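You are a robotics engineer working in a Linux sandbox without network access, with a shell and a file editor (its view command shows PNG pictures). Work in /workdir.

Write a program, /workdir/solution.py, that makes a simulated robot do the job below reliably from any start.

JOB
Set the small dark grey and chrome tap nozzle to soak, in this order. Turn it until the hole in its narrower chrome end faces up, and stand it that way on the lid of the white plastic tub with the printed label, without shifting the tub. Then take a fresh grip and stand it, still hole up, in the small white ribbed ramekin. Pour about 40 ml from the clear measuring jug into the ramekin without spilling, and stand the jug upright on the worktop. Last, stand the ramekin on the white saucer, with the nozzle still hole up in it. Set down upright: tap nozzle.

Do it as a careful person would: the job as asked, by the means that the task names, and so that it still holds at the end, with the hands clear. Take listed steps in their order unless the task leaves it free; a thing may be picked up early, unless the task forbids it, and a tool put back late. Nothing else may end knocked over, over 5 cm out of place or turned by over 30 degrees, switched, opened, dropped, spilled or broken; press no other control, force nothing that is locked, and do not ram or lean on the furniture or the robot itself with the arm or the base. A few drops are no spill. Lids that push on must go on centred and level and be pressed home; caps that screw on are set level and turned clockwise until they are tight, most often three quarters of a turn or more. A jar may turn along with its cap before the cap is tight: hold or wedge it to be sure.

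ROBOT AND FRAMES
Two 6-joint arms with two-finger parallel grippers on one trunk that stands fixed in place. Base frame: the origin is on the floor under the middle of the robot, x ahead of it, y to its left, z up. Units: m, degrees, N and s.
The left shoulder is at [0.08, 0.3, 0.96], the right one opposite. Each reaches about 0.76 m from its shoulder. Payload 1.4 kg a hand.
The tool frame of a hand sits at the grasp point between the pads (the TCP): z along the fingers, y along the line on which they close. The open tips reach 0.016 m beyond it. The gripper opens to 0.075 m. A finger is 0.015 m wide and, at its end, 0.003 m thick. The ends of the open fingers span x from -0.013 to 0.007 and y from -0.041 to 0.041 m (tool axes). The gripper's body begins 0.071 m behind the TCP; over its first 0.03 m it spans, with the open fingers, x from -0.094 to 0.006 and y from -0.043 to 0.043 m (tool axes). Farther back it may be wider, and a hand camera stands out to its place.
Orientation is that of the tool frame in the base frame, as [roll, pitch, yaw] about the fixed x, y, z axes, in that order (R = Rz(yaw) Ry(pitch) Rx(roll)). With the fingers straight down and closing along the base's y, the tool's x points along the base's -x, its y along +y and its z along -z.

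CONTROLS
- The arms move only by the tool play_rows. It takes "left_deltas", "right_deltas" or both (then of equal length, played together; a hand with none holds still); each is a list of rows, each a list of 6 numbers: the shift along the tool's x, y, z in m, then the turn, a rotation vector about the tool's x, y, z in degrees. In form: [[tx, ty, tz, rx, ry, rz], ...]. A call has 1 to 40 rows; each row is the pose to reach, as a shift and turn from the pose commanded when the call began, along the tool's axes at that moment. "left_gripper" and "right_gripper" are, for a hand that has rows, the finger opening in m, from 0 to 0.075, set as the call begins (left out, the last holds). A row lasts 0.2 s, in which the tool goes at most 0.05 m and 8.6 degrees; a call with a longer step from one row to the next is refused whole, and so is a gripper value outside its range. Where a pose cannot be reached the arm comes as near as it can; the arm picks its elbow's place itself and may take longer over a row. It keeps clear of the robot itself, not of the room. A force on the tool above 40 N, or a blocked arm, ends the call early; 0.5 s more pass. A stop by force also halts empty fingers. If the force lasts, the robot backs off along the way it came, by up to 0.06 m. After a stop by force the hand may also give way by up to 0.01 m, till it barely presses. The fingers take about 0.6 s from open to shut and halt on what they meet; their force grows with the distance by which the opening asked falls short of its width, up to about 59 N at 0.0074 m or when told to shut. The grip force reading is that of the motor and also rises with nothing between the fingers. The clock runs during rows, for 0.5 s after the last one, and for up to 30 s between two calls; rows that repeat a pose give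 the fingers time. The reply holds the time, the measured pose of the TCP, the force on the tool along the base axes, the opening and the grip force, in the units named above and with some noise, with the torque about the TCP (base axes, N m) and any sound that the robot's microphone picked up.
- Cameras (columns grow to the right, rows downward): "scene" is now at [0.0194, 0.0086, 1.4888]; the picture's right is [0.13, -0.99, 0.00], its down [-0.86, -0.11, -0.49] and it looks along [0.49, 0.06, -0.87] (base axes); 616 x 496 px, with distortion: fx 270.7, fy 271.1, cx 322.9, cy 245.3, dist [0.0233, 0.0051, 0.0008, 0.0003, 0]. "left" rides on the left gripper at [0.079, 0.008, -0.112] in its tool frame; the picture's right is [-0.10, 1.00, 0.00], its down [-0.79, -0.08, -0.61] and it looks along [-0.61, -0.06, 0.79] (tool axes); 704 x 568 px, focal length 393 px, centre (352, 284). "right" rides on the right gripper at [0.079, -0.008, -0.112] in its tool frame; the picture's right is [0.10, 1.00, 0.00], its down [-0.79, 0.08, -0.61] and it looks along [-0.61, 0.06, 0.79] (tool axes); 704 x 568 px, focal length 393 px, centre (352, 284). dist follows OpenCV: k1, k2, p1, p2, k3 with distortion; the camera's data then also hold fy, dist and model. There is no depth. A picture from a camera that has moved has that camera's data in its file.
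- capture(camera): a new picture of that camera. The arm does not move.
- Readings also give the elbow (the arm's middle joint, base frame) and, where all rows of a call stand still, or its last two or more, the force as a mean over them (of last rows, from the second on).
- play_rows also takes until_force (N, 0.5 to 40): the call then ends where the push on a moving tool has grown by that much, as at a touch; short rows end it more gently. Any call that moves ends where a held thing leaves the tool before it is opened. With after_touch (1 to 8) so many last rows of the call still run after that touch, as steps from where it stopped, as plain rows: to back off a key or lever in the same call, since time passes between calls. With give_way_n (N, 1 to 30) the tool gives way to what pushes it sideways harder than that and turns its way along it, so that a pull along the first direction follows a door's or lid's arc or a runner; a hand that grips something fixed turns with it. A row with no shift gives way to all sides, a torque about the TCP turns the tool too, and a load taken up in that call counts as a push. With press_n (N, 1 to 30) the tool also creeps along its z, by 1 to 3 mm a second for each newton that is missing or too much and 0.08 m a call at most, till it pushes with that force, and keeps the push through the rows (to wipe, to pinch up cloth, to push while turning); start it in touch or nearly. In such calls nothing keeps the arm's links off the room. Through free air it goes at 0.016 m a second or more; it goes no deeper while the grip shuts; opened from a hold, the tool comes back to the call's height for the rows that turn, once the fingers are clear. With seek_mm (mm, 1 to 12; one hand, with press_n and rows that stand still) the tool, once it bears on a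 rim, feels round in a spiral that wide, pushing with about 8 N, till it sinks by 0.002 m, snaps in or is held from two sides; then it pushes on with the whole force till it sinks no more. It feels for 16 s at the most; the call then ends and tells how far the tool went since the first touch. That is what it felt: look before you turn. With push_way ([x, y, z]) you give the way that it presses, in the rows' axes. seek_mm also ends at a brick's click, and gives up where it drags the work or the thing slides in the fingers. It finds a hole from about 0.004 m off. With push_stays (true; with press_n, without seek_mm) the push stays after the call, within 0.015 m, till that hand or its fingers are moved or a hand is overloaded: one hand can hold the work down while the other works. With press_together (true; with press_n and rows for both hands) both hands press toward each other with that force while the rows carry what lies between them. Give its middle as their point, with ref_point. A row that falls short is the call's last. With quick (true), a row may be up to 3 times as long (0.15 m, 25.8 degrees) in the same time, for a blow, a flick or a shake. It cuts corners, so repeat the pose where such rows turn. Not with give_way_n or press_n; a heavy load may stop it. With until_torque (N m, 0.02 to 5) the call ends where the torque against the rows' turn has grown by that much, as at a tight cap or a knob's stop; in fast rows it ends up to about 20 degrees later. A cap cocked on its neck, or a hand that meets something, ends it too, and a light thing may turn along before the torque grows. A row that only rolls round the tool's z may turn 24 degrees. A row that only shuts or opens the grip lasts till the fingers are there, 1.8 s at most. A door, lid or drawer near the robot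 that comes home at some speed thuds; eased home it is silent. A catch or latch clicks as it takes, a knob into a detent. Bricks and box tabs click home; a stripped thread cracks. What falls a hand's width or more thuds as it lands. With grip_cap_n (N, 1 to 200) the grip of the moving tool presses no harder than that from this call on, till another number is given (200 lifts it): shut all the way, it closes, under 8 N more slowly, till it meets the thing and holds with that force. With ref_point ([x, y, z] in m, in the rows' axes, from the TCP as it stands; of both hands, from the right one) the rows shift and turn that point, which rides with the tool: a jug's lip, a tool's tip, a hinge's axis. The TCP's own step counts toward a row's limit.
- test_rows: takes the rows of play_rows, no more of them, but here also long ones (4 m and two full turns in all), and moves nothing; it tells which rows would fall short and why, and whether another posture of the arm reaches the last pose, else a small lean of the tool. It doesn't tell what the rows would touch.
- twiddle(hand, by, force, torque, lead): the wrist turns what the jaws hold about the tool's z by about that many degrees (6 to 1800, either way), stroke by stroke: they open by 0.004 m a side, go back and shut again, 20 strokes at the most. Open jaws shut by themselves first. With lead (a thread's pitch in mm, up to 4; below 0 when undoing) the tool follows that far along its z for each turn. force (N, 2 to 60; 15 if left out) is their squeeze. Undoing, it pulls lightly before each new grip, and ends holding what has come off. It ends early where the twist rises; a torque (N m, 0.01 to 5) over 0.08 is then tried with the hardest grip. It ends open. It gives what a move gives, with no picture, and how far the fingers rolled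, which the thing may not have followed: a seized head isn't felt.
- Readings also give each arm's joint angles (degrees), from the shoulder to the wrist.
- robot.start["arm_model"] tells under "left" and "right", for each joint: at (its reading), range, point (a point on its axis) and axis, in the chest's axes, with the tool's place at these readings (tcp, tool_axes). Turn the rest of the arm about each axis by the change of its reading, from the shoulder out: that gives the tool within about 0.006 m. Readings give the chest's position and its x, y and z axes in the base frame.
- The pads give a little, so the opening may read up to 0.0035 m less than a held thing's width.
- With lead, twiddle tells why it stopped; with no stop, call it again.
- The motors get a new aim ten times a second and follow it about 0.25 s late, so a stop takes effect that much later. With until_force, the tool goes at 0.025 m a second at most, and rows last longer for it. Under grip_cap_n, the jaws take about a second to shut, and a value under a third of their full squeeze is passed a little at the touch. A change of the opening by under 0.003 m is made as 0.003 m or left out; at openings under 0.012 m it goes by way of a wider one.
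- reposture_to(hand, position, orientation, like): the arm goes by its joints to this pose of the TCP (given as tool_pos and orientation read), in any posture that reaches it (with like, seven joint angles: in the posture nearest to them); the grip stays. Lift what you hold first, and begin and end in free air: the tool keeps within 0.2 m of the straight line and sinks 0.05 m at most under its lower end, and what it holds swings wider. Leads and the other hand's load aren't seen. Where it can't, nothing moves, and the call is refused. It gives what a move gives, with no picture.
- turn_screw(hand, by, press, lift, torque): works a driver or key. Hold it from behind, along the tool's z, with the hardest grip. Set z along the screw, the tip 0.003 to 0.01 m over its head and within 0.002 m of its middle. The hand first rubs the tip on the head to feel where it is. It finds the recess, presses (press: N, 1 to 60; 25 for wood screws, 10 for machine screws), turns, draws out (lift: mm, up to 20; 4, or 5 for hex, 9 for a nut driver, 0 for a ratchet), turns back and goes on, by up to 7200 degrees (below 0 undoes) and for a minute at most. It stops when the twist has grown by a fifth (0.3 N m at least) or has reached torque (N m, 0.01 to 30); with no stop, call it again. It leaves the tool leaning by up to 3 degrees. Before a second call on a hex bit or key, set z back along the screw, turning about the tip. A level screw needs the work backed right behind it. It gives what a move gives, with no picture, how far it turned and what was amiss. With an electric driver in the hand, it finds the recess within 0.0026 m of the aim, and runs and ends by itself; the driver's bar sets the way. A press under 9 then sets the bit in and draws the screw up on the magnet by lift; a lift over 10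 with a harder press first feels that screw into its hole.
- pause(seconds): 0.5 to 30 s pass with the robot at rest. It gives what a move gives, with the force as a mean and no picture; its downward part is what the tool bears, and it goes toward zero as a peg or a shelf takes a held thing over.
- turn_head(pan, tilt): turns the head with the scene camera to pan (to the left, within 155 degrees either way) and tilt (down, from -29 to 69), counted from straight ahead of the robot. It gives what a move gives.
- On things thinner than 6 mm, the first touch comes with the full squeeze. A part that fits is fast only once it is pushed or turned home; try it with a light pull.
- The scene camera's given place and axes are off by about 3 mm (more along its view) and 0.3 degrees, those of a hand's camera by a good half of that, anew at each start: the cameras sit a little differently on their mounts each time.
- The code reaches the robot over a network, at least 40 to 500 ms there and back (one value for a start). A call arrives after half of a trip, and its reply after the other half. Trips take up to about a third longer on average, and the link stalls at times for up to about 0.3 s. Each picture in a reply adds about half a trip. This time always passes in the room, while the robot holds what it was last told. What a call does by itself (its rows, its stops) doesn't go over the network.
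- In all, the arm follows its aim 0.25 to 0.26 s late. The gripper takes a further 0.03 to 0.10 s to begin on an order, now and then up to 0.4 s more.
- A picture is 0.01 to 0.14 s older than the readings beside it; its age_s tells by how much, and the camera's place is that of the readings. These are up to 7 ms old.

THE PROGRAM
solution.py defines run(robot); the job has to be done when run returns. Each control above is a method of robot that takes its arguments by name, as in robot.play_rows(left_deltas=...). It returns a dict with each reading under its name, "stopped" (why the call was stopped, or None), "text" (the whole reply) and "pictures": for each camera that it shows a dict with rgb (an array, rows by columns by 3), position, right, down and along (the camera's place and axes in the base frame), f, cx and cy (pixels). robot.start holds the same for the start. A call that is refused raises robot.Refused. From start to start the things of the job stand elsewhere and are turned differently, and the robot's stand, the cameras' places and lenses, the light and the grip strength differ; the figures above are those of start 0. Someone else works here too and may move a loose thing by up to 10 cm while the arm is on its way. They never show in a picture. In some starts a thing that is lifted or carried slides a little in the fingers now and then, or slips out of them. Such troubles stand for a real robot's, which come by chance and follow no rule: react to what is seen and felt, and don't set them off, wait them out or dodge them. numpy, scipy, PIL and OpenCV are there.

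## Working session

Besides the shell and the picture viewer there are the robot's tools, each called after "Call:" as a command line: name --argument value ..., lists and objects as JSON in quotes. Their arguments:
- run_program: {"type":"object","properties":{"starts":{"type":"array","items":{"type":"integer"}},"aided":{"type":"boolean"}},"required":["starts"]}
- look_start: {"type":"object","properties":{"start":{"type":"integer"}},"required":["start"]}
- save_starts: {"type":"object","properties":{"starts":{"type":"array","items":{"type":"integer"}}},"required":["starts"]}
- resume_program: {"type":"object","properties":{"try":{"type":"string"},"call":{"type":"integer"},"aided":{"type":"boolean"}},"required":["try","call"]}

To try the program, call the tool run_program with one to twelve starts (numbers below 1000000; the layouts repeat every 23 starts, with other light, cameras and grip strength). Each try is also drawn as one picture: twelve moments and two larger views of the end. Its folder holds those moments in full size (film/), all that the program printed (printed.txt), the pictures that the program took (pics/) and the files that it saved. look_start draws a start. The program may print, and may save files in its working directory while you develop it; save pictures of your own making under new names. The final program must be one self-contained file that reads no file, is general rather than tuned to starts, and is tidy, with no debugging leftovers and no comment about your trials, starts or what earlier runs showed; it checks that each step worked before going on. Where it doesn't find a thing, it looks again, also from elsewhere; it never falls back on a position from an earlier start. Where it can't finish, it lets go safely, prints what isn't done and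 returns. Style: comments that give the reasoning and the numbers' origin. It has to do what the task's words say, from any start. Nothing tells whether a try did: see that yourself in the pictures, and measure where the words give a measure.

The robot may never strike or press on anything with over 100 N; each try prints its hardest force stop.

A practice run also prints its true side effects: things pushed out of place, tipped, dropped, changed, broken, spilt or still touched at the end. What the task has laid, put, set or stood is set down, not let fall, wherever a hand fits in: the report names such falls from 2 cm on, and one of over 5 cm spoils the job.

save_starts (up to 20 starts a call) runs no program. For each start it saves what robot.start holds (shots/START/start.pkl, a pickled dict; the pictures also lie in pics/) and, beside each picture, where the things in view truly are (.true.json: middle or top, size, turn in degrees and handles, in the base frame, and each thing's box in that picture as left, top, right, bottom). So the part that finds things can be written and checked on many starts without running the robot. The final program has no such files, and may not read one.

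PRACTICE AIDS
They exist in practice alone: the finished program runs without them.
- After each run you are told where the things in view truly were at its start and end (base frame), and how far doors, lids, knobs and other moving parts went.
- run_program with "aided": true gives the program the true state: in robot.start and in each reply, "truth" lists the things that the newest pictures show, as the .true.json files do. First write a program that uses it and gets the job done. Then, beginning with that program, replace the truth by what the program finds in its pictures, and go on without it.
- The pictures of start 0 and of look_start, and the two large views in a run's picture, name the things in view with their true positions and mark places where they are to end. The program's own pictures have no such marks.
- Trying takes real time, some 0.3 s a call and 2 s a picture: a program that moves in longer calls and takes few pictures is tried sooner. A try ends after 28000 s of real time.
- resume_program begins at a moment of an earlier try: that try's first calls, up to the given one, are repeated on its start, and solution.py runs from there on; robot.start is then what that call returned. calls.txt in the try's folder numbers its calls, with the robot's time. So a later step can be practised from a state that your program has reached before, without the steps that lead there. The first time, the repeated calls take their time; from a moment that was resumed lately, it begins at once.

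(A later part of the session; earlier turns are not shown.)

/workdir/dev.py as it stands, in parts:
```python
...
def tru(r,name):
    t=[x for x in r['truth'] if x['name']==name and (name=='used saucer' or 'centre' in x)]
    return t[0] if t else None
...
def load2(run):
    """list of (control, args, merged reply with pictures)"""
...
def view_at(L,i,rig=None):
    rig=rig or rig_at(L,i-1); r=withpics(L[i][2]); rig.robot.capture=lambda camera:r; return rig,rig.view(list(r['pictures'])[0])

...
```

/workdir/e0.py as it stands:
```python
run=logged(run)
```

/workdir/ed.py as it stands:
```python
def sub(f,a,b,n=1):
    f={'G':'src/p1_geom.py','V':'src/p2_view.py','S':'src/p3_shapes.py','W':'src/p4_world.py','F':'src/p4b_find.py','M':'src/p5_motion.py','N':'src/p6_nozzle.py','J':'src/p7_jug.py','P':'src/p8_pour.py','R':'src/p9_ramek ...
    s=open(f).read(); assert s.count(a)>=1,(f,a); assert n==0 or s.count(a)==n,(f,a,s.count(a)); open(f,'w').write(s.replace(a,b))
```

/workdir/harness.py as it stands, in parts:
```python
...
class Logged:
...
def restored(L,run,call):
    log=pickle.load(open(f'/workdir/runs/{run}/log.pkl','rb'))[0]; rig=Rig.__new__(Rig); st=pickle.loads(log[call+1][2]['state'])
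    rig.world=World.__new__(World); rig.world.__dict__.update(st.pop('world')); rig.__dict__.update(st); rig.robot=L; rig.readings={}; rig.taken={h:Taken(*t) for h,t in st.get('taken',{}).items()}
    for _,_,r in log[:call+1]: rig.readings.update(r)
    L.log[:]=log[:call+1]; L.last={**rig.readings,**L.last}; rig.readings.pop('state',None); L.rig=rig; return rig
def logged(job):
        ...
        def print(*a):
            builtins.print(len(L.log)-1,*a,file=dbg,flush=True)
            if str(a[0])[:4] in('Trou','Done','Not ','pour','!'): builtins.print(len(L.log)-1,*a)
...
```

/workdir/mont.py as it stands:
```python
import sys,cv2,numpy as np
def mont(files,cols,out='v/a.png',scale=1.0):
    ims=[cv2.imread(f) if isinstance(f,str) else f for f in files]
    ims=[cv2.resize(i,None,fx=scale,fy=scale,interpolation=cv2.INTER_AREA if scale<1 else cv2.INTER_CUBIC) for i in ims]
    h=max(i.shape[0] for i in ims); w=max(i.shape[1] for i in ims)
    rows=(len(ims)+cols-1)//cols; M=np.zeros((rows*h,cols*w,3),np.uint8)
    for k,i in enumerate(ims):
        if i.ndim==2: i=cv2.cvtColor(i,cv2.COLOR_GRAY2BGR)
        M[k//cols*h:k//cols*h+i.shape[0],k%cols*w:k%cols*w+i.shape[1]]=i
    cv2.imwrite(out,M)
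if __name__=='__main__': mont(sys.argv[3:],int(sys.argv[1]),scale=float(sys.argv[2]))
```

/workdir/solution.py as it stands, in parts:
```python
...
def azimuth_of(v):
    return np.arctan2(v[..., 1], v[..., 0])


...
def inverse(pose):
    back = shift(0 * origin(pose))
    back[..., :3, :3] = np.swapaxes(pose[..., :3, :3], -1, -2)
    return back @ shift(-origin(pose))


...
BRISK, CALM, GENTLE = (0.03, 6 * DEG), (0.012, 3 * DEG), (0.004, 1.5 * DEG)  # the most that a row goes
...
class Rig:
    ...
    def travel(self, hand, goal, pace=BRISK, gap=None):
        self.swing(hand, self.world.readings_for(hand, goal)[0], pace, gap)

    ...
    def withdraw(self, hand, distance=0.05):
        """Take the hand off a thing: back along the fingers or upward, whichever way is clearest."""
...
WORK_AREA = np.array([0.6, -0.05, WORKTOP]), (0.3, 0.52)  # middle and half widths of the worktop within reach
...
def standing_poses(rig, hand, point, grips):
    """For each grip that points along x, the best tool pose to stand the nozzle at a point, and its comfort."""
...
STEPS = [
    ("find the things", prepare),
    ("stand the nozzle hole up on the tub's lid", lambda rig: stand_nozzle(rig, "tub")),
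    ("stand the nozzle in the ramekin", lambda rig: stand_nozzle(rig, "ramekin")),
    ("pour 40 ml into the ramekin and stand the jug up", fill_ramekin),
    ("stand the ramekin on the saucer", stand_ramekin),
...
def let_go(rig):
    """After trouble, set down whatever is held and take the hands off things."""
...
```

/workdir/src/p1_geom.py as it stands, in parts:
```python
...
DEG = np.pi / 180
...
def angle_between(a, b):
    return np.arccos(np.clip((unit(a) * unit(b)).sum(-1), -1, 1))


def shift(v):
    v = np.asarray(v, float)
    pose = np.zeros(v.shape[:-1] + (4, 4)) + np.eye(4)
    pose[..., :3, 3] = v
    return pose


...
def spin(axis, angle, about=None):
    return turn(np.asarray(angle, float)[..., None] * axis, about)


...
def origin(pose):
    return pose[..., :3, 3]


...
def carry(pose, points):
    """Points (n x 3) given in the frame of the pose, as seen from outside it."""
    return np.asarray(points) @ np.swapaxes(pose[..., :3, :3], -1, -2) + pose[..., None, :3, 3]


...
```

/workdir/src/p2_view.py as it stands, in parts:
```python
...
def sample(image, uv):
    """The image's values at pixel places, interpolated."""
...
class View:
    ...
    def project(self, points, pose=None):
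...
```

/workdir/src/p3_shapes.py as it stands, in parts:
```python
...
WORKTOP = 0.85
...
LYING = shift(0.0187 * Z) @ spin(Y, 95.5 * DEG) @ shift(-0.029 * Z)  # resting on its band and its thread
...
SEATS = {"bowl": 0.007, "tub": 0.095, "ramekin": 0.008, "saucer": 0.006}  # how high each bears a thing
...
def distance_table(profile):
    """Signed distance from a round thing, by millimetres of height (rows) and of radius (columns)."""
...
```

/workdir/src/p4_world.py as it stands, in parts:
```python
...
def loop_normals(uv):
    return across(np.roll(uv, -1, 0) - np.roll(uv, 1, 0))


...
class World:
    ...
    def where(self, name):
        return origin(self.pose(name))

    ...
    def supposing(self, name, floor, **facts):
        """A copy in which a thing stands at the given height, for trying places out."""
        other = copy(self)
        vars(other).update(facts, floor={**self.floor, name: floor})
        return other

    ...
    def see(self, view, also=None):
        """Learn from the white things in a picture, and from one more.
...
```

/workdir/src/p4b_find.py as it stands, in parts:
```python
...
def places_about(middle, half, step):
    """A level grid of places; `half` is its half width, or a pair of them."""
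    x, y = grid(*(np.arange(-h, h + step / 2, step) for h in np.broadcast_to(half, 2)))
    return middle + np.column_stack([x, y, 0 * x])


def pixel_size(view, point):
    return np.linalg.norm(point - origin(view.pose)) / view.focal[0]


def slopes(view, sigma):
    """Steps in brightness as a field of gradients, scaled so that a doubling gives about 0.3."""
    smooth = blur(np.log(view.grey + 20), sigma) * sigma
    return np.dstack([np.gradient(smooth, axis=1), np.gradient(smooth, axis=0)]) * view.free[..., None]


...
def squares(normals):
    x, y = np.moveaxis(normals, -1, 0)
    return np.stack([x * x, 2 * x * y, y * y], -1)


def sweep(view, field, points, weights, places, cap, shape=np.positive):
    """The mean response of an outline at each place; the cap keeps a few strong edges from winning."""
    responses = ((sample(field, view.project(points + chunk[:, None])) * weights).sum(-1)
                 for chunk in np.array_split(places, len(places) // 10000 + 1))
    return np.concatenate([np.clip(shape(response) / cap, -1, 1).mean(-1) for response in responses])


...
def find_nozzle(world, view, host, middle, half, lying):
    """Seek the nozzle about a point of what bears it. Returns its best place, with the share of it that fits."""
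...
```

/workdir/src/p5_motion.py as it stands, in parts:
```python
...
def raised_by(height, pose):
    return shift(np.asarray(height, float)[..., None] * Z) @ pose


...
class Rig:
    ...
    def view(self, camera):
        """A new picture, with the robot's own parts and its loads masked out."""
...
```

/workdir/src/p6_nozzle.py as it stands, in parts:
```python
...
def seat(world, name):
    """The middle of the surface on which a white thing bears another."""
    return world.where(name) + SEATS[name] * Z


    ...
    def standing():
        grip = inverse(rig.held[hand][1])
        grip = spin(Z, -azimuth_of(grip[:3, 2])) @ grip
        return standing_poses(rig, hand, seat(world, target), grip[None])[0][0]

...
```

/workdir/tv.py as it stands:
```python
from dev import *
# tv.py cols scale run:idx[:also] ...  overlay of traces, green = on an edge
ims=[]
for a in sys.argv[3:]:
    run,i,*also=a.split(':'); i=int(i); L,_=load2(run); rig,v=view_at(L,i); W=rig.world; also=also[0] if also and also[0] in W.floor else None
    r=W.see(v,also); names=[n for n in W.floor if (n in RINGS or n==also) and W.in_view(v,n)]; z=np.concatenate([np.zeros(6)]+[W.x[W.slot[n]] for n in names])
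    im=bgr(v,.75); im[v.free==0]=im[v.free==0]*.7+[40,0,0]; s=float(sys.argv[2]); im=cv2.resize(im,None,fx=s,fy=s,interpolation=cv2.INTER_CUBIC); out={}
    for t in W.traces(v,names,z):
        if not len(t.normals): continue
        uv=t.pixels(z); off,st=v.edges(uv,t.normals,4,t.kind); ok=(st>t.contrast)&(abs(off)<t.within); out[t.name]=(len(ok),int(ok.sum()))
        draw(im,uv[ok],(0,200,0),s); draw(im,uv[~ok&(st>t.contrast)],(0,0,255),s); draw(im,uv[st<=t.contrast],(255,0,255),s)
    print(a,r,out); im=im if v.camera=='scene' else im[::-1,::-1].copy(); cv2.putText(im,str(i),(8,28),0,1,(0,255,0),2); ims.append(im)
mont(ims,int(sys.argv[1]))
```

View /workdir/v/a.png

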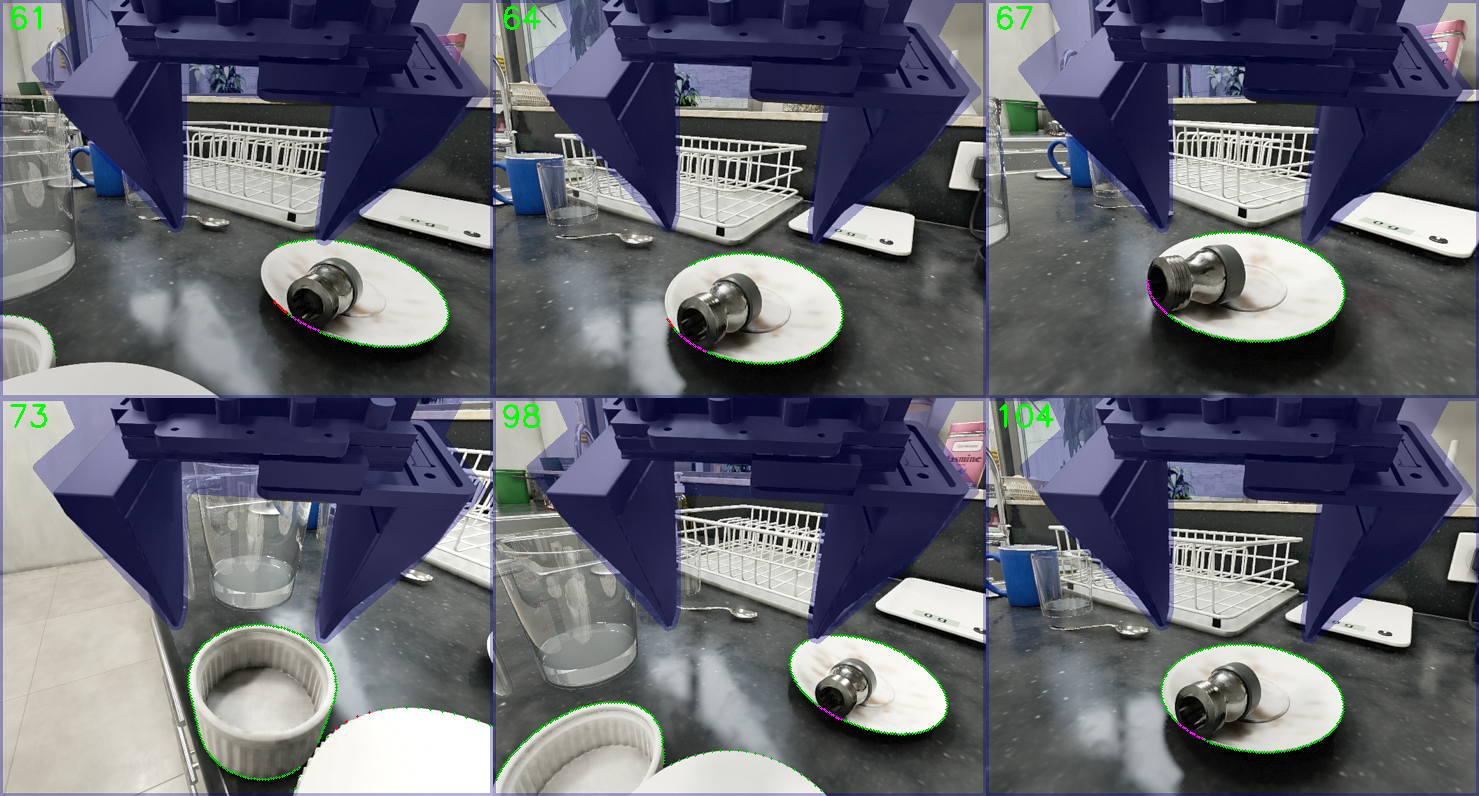

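```bash
cd /workdir && python3 - <<'EOF'
from ed import sub
sub('S','''DISTANCES = {name: distance_table(profile) for name, profile in {
''','''PROFILES = {
''')
sub('S','''}.items()}
''','''}
DISTANCES = {name: distance_table(profile) for name, profile in PROFILES.items()}
''')
sub('W','''        pose = shift([place[0], place[1], self.floor.get(name, WORKTOP)]) @ spin(Z, place[2])
        return pose @ LYING if name == "nozzle" and self.lying else pose
''','''        """A thing's pose at a place (x, y and its turn)."""
        place = np.asarray(place)
        pose = shift(place * [1, 1, 0] + self.floor.get(name, WORKTOP) * Z) @ spin(Z, place[..., 2])
        if name != "nozzle" or not self.lying:
            return pose
        if self.host:  # in a dish its band and its thread, 4 cm apart, may ride up the slope
            ends = carry(pose, [-0.02 * X, 0.02 * X])[..., :2] - self.where(self.host)[:2]
            reach = np.linalg.norm(ends, axis=-1) + 0.006  # a round end meets a slope before its middle does
            band, thread = np.moveaxis(np.interp(reach, *zip(*PROFILES[self.host])) - SEATS[self.host], -1, 0)
            pose = raised_by((band + thread) / 2, pose) @ spin(Y, np.arctan2(band - thread, 0.04))
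        return pose @ LYING
''')
sub('M','''def raised_by(height, pose):
    return shift(np.asarray(height, float)[..., None] * Z) @ pose


def drawn_back(distance, tool):
    return tool @ shift(-np.asarray(distance, float)[..., None] * Z)


''','')
sub('G','''def grid(*axes):''','''def raised_by(height, pose):
    return shift(np.asarray(height, float)[..., None] * Z) @ pose


def drawn_back(distance, tool):
    return tool @ shift(-np.asarray(distance, float)[..., None] * Z)


def grid(*axes):''')
sub('F','''def sweep(view, field, points, weights, places, cap, shape=np.positive):
    """The mean response of an outline at each place; the cap keeps a few strong edges from winning."""
    responses = ((sample(field, view.project(points + chunk[:, None])) * weights).sum(-1)
                 for chunk in np.array_split(places, len(places) // 10000 + 1))
''','''def sweep(view, field, points, weights, poses, cap, shape=np.positive):
    """The mean response of an outline in each pose; the cap keeps a few strong edges from winning."""
    responses = ((sample(field, view.project(carry(chunk, points))) * weights).sum(-1)
                 for chunk in np.array_split(poses, len(poses) // 10000 + 1))
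''')
sub('F',"loop_normals(view.project(top + middle)), places, 0.2)","loop_normals(view.project(top + middle)), shift(places), 0.2)")
sub('F',"squares(loop_normals(view.project(ring + middle))), places, 0.02)","squares(loop_normals(view.project(ring + middle))), shift(places), 0.02)")
sub('F','''    places = places_about(middle, half, step)
    field = slopes(view, max(1.0, 0.6 * step / pixel_size(view, middle)))
''','''    places = places_about(middle, half, step) * [1, 1, 0]
    if host:
        places = places[np.linalg.norm((places - middle)[:, :2], axis=1) <= half]
    field = slopes(view, max(1.0, 0.6 * step / pixel_size(view, middle)))
''')
sub('F','''        scores.append(sweep(view, field, carry(pose, points[every]) - middle, normals[every], places, 0.1, np.abs))
''','''        poses = world.standing("nozzle", places + angle * Z)
        scores.append(sweep(view, field, points[every], normals[every], poses, 0.1, np.abs))
''')
sub('N','''{"bowl": 0.024, "ramekin": 0.02}.get(host, 0.04)''','''{"bowl": 0.026, "ramekin": 0.021, "tub": 0.04, "saucer": 0.056}[host]''')
EOF
cat t49.py; cat > t55.py <<'EOF'
from dev import *
run=sys.argv[1]; L,_=load2(run)
for a in sys.argv[2:]:
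    i,host=a.split(':'); i=int(i)
    rig,v=view_at(L,i); W=rig.world; W.see(v)
    t=tru(L[i][2],'tap nozzle'); 
    if host=='-': host=None; mid=np.r_[t['centre'][:2],WORKTOP]+[.03,-.02,0]; half=.09
    else: mid=seat(W,host); half={"bowl": 0.026, "ramekin": 0.021, "tub": 0.04, "saucer": 0.056}[host]
    for ly in (False,True):
        t0=time.time(); f,p=find_nozzle(W,v,host,mid,half,ly)
        P=W.supposing('nozzle',mid[2],host=host,lying=ly).standing('nozzle',p) if p is not None else np.eye(4)
        print(i,host,ly,round(f,2),origin(P@shift(.029*Z)),round(angle_between(P[:3,2],Z)/DEG),'true',t and (t['centre'],t['tilt']),round(time.time()-t0,1))
EOF
python3 t55.py 021_start102 64:saucer 67:saucer 104:saucer 107:saucer 70:ramekin 73:ramekin 125:bowl;  python3 t55.py 019_start102 17:bowl 40:tub 67:ramekin
```

```text
from dev import *
import re
# all logged locate_nozzle views
ims=[]
for run in sorted(glob.glob('runs/0*')):
    run=run[5:]
    try: txt=open(f'runs/{run}/printed.txt').read()
    except: continue
    hits=re.findall(r'^(\d+) nozzle (bowl|tub|ramekin|saucer) ',txt,re.M)
    if not hits: continue
    L,_=load2(run)
    for i,host in hits:
        i=int(i)
        if L[i][0]!='capture' or not L[i][2]['pictures'][L[i][1]['camera']]['file']: continue
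        rig,v=view_at(L,i); W=rig.world; W.floor.pop('nozzle',None); W.see(v); W.host=host
        half={"bowl": 0.024, "tub": 0.04, "ramekin": 0.02, "saucer": 0.04}[host]; out=[]
        for lying in (False,True):
            f,p=find_nozzle(W,v,host,seat(W,host),half,lying); W.floor["nozzle"]=seat(W,host)[2]; W.lying=lying
            if p is None: out.append(None); del W.floor["nozzle"]; continue
            pose=W.standing('nozzle',p); m=v.cover(carry(pose,NOZZLE_PARTS[0]),-2)&v.free; hm=v.cover(carry(W.pose(host),circle(*RINGS[host][-1])),-3)&v.free
            out.append((round(f,2),round(float(np.median(v.grey[m>0])/np.percentile(v.grey[hm>0],75)),2)))
            if lying and host=='bowl':
                t=W.traces(v,['nozzle'],np.r_[np.zeros(6),p])[0]; uv=t.pixels(np.r_[np.zeros(6),p]); off,st=v.edges(uv,t.normals,3,t.kind); ok=(st>t.contrast)&(abs(off)<t.within)
                ims.append(crop(v,v.project(carry(pose,[.029*Z]))[0],70,350,1,[uv[ok],uv[~ok&(st>t.contrast)],uv[st<=t.contrast]]))
            del W.floor['nozzle']
        print(run,i,host,out)
mont(ims,4)
64 saucer False 0.38 [ 0.6241 -0.0339  0.885 ] 0 true ([0.615, -0.026, 0.881], 78) 0.3
64 saucer True 0.75 [ 0.6098 -0.0285  0.8816] 78 true ([0.615, -0.026, 0.881], 78) 1.0
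67 saucer False 0.46 [ 0.6366 -0.0007  0.885 ] 0 true ([0.615, -0.026, 0.881], 78) 0.2
67 saucer True 0.9 [ 0.6105 -0.0286  0.8815] 78 true ([0.615, -0.026, 0.881], 78) 1.0
104 saucer False 0.39 [ 0.6417 -0.0138  0.885 ] 0 true ([0.615, -0.026, 0.881], 78) 0.2
104 saucer True 0.74 [ 0.611  -0.0274  0.8817] 78 true ([0.615, -0.026, 0.881], 78) 0.9
107 saucer False 0.45 [ 0.6374 -0.0201  0.885 ] 0 true ([0.615, -0.026, 0.881], 78) 0.2
107 saucer True 0.72 [ 0.611  -0.0274  0.8817] 78 true ([0.615, -0.026, 0.881], 78) 1.0
70 ramekin False 0.33 [0.4214 0.066  0.887 ] 0 true ([0.615, -0.026, 0.881], 78) 0.2
70 ramekin True 0.49 [0.4257 0.0881 0.8836] 118 true ([0.615, -0.026, 0.881], 78) 0.4
73 ramekin False 0.38 [0.4202 0.066  0.887 ] 0 true ([0.615, -0.026, 0.881], 78) 0.2
73 ramekin True 0.54 [0.4254 0.0884 0.8833] 117 true ([0.615, -0.026, 0.881], 78) 0.4
125 bowl False 0.0 [0.    0.    0.029] 0 true ([0.615, -0.026, 0.881], 78) 0.2
125 bowl True 0.0 [0.    0.    0.029] 0 true ([0.615, -0.026, 0.881], 78) 0.5
17 bowl False 0.39 [ 0.5348 -0.3078  0.886 ] 0 true ([0.555, -0.302, 0.876], 95) 0.2
17 bowl True 0.83 [ 0.5511 -0.3029  0.8757] 96 true ([0.555, -0.302, 0.876], 95) 0.5
40 tub False 0.76 [ 0.422  -0.0513  0.974 ] 0 true ([0.426, -0.05, 0.974], 0) 0.2
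40 tub True 0.56 [ 0.4315 -0.0485  0.9637] 96 true ([0.426, -0.05, 0.974], 0) 0.6
67 ramekin False 1.0 [0.4273 0.0697 0.887 ] 0 true ([0.43, 0.07, 0.887], 0) 0.2
67 ramekin True 0.6 [0.4288 0.0731 0.8819] 79 true ([0.43, 0.07, 0.887], 0) 0.4
```

```bash
cd /workdir && python3 - <<'EOF'
from ed import sub
sub('N','''    tiles = tiles[(np.abs(tiles - WORK_AREA[0])[:, :2] < WORK_AREA[1]).all(1)]
''','''    tiles = tiles[(np.abs(tiles - WORK_AREA[0])[:, :2] < WORK_AREA[1]).all(1) & (tiles[:, 0] < 0.7)]  # beyond is clutter
''')
EOF
cat >> harness.py <<'EOF'
def steps(rig,a,b):
    for text,step in STEPS[a:b]:
        for _ in range(3):
            try: step(rig); print('!',text,'ok'); break
            except Trouble as t: print('Trouble',t); let_go(rig)
        else: return
def drop(L,rig,h,gap=.05,away=None):
    L.play_rows(**{h+'_deltas':[[0]*6]*3,h+'_gripper':gap})
    if away: held=rig.held.pop(h); rig.withdraw(h,away); rig.held[h]=held
    try: rig.grip(h,0.0)
    except Trouble as t: print('!',t,SHOW('nozzle','jug','ramekin'))
    let_go(rig)
EOF
cat > e11.py <<'EOF'
def job(L):
    rig=restored(L,'019_start102',28); rig.swaying=False; world=rig.world; h='right'
    grip = inverse(rig.held[h][1]); grip = spin(Z, -azimuth_of(grip[:3, 2])) @ grip
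    p,c=standing_poses(rig,h,np.array([.5,-.14,.95]),grip[None]); print('!',c)
    rig.travel(h,p[0],CALM)
    drop(L,rig,h)
    steps(rig,1,2)
run=logged(job)
EOF
cat src/p*.py harness.py e11.py > solution.py
```

```text
(no output)
```

Call:
resume_program --try "019_start102" --call 28 --aided true

```text
start 102: the program ran to its end; ended at 684 s after 267 calls; force stops 0; side effects: tap nozzle was dropped, not set down; picture: runs/022_start102/film.png
truly, at the start (base frame, m): tap nozzle middle [0.555, -0.302, 0.876], turned 159.0 degrees; tub lid middle [0.424, -0.049, 0.936], turned -8.0 degrees; ramekin top [0.428, 0.068, 0.858], turned 98.0 degrees; measuring jug middle [0.486, 0.221, 0.922], turned -157.0 degrees; ramekin middle [0.428, 0.068, 0.873], turned 98.0 degrees; right worktop top [0.72, -0.15, 0.85], turned -90.0 degrees; used saucer top [0.661, -0.03, 0.856], turned -95.0 degrees; noodle bowl middle [0.55, -0.3, 0.892], turned -90.0 degrees; scouring paste tub middle [0.424, -0.049, 0.896], turned -8.0 degrees; top drawer middle [0.674, 0.25, 0.734], slid to 0.0 (shut 0.0, open 0.575); teaspoon middle [0.685, 0.205, 0.857], turned -68.0 degrees; tumbler middle [0.715, 0.325, 0.896], turned -90.0 degrees; mug middle [0.695, 0.42, 0.897], turned 145.0 degrees; left food cupboard door middle [0.429, -0.251, 0.486], turned to 0.0 degrees (shut 0.0, open 108.0); saucer middle [0.661, -0.03, 0.86], turned -95.0 degrees; sink plug middle [0.688, 0.533, 0.865], turned -90.0 degrees
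truly, at the end (base frame, m): tap nozzle middle [0.502, -0.222, 0.868], turned -15.0 degrees; tub lid middle [0.424, -0.049, 0.936], turned -8.0 degrees; measuring jug middle [0.486, 0.221, 0.922], turned -157.0 degrees; ramekin middle [0.428, 0.068, 0.873], turned 98.0 degrees; right worktop top [0.72, -0.15, 0.85], turned -90.0 degrees; used saucer top [0.661, -0.03, 0.856], turned -95.0 degrees; teaspoon middle [0.685, 0.205, 0.857], turned -68.0 degrees; saucer middle [0.661, -0.03, 0.86], turned -95.0 degrees
truly, parts that move: top drawer slides from 0 (shut) to 575 (open) mm: 0 at the start, 0 to 0 on the way, 0 at the end; left food cupboard door turns from 0 (shut) to 108 (open) degrees: 0 at the start, 0 to 0 on the way, 0 at the end; kettle switch turns from 0 (shut) to 14 (open) degrees: 0 at the start, 0 to 0 on the way, 0 at the end; kitchen scale tare button slides from 0 (shut) to 2 (open) mm: -0 at the start, -0 to -0 on the way, -0 at the end; kettle lid turns from 0 (shut) to 82 (open) degrees: -0 at the start, -0 to -0 on the way, -0 at the end; electric pot heat dial turns from 210 (shut) to 0 (open) degrees: 210 at the start, 210 to 210 on the way, 210 at the end
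28 ! [0.9552]
33 ! the nozzle slipped out of the right hand nozzle:[0.502, -0.222, 0.868] y-15 t95 jug:[0.486, 0.221, 0.922] y-157 t0 ramekin:[0.428, 0.068, 0.873] y98 t0
121 Trouble can't find the nozzle
209 Trouble can't find the nozzle
294 Trouble can't find the nozzle
```

```bash
cd /workdir && head -14 runs/022_start102/dbg.txt | cut -c1-200; python3 tv.py 3 0.7 $(grep ' nozzle ' runs/022_start102/dbg.txt | grep -v '!' | head -9 | awk '{print "022_start102:"$1}') >/dev/null
```

```text
28 ! [0.9552]
33 ! the nozzle slipped out of the right hand nozzle:[0.502, -0.222, 0.868] y-15 t95 jug:[0.486, 0.221, 0.922] y-157 t0 ramekin:[0.428, 0.068, 0.873] y98 t0
40 nozzle None [ 0.5024 -0.1409  0.85  ] [(0.3, array([ 0.5479, -0.0749, -0.0059])), (0.43, array([ 0.5401, -0.0879,  1.509 ]))] nozzle:[0.502, -0.222, 0.868] y-15 t95
43 nozzle tub [ 0.4218 -0.049   0.945 ] [(0.21, array([ 0.4658, -0.0348,  0.0074])), (0.0, None)] nozzle:[0.502, -0.222, 0.868] y-15 t95
46 nozzle tub [ 0.4218 -0.049   0.945 ] [(0.0, None), (0.36, array([ 0.4493, -0.023 ,  2.4477]))] nozzle:[0.502, -0.222, 0.868] y-15 t95
49 nozzle bowl [ 0.5478 -0.301   0.857 ] [(0.0, None), (0.0, None)] nozzle:[0.502, -0.222, 0.868] y-15 t95
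52 nozzle bowl [ 0.5478 -0.301   0.857 ] [(0.0, None), (0.0, None)] nozzle:[0.502, -0.222, 0.868] y-15 t95
55 nozzle saucer [ 0.6593 -0.0304  0.856 ] [(0.0, None), (0.28, array([ 0.7116, -0.0156,  2.8232]))] nozzle:[0.502, -0.222, 0.868] y-15 t95
58 nozzle saucer [ 0.6593 -0.0304  0.856 ] [(0.0, None), (0.35, array([ 0.7187, -0.0172,  2.7868]))] nozzle:[0.502, -0.222, 0.868] y-15 t95
61 nozzle None [ 0.3624 -0.1409  0.85  ] [(0.35, array([ 0.3985, -0.0565,  0.0026])), (0.46, array([ 0.442 , -0.0549,  2.2575]))] nozzle:[0.502, -0.222, 0.868] y-15 t95
64 nozzle None [ 0.5024 -0.2809  0.85  ] [(0.27, array([ 0.5197, -0.2146,  0.01  ])), (0.35, array([ 0.4945, -0.2243, -1.7924]))] nozzle:[0.502, -0.222, 0.868] y-15 t95
67 nozzle None [ 0.6424 -0.1409  0.85  ] [(0.2, array([ 0.7075, -0.1161, -0.0013])), (0.08, array([ 0.7196, -0.1005, -2.6123]))] nozzle:[0.502, -0.222, 0.868] y-15 t95
70 nozzle None [ 0.5024 -0.0009  0.85  ] [(0.21, array([ 0.5743,  0.0278, -0.0016])), (0.25, array([ 0.5658, -0.0033, -1.7291]))] nozzle:[0.502, -0.222, 0.868] y-15 t95
73 nozzle ramekin [0.4259 0.0681 0.858 ] [(0.3, array([0.418 , 0.0541, 0.    ])), (0.43, array([0.4105, 0.0838, 0.5708]))] nozzle:[0.502, -0.222, 0.868] y-15 t95
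```

View /workdir/v/a.png

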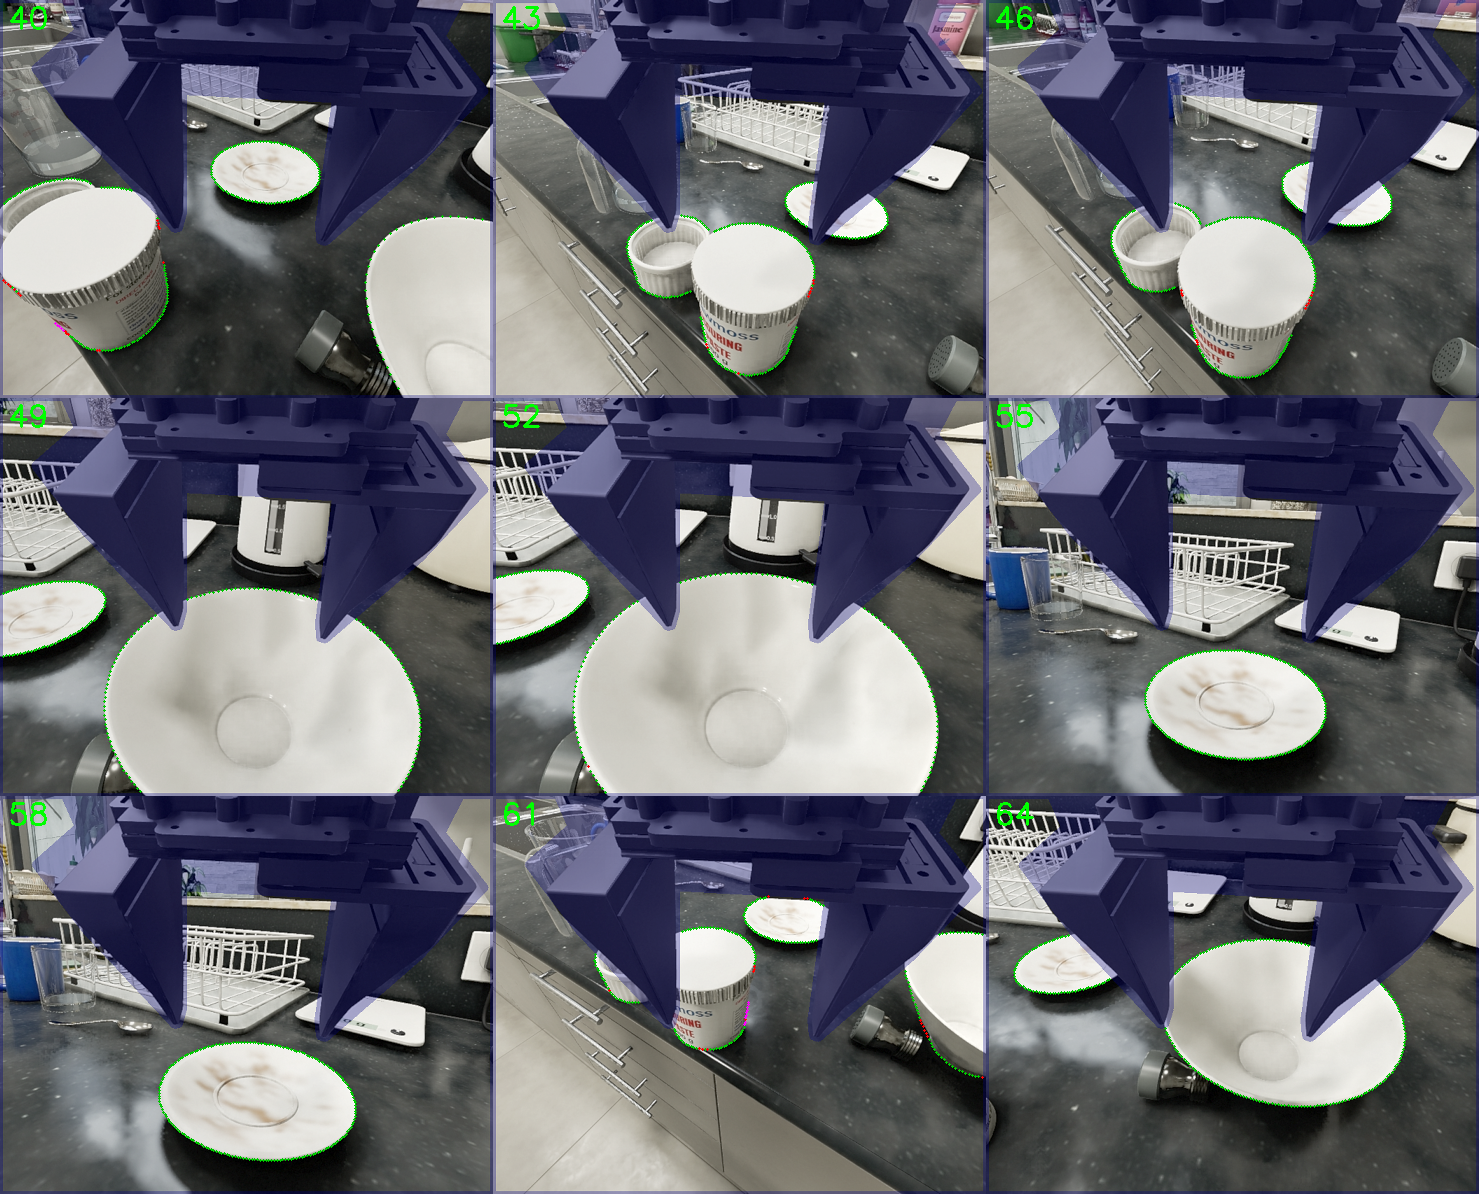

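```bash
cd /workdir && rm -rf bak/src3; cp -r src bak/src3; cat src/p*.py harness.py e0.py > solution.py
```

```text
(no output)
```

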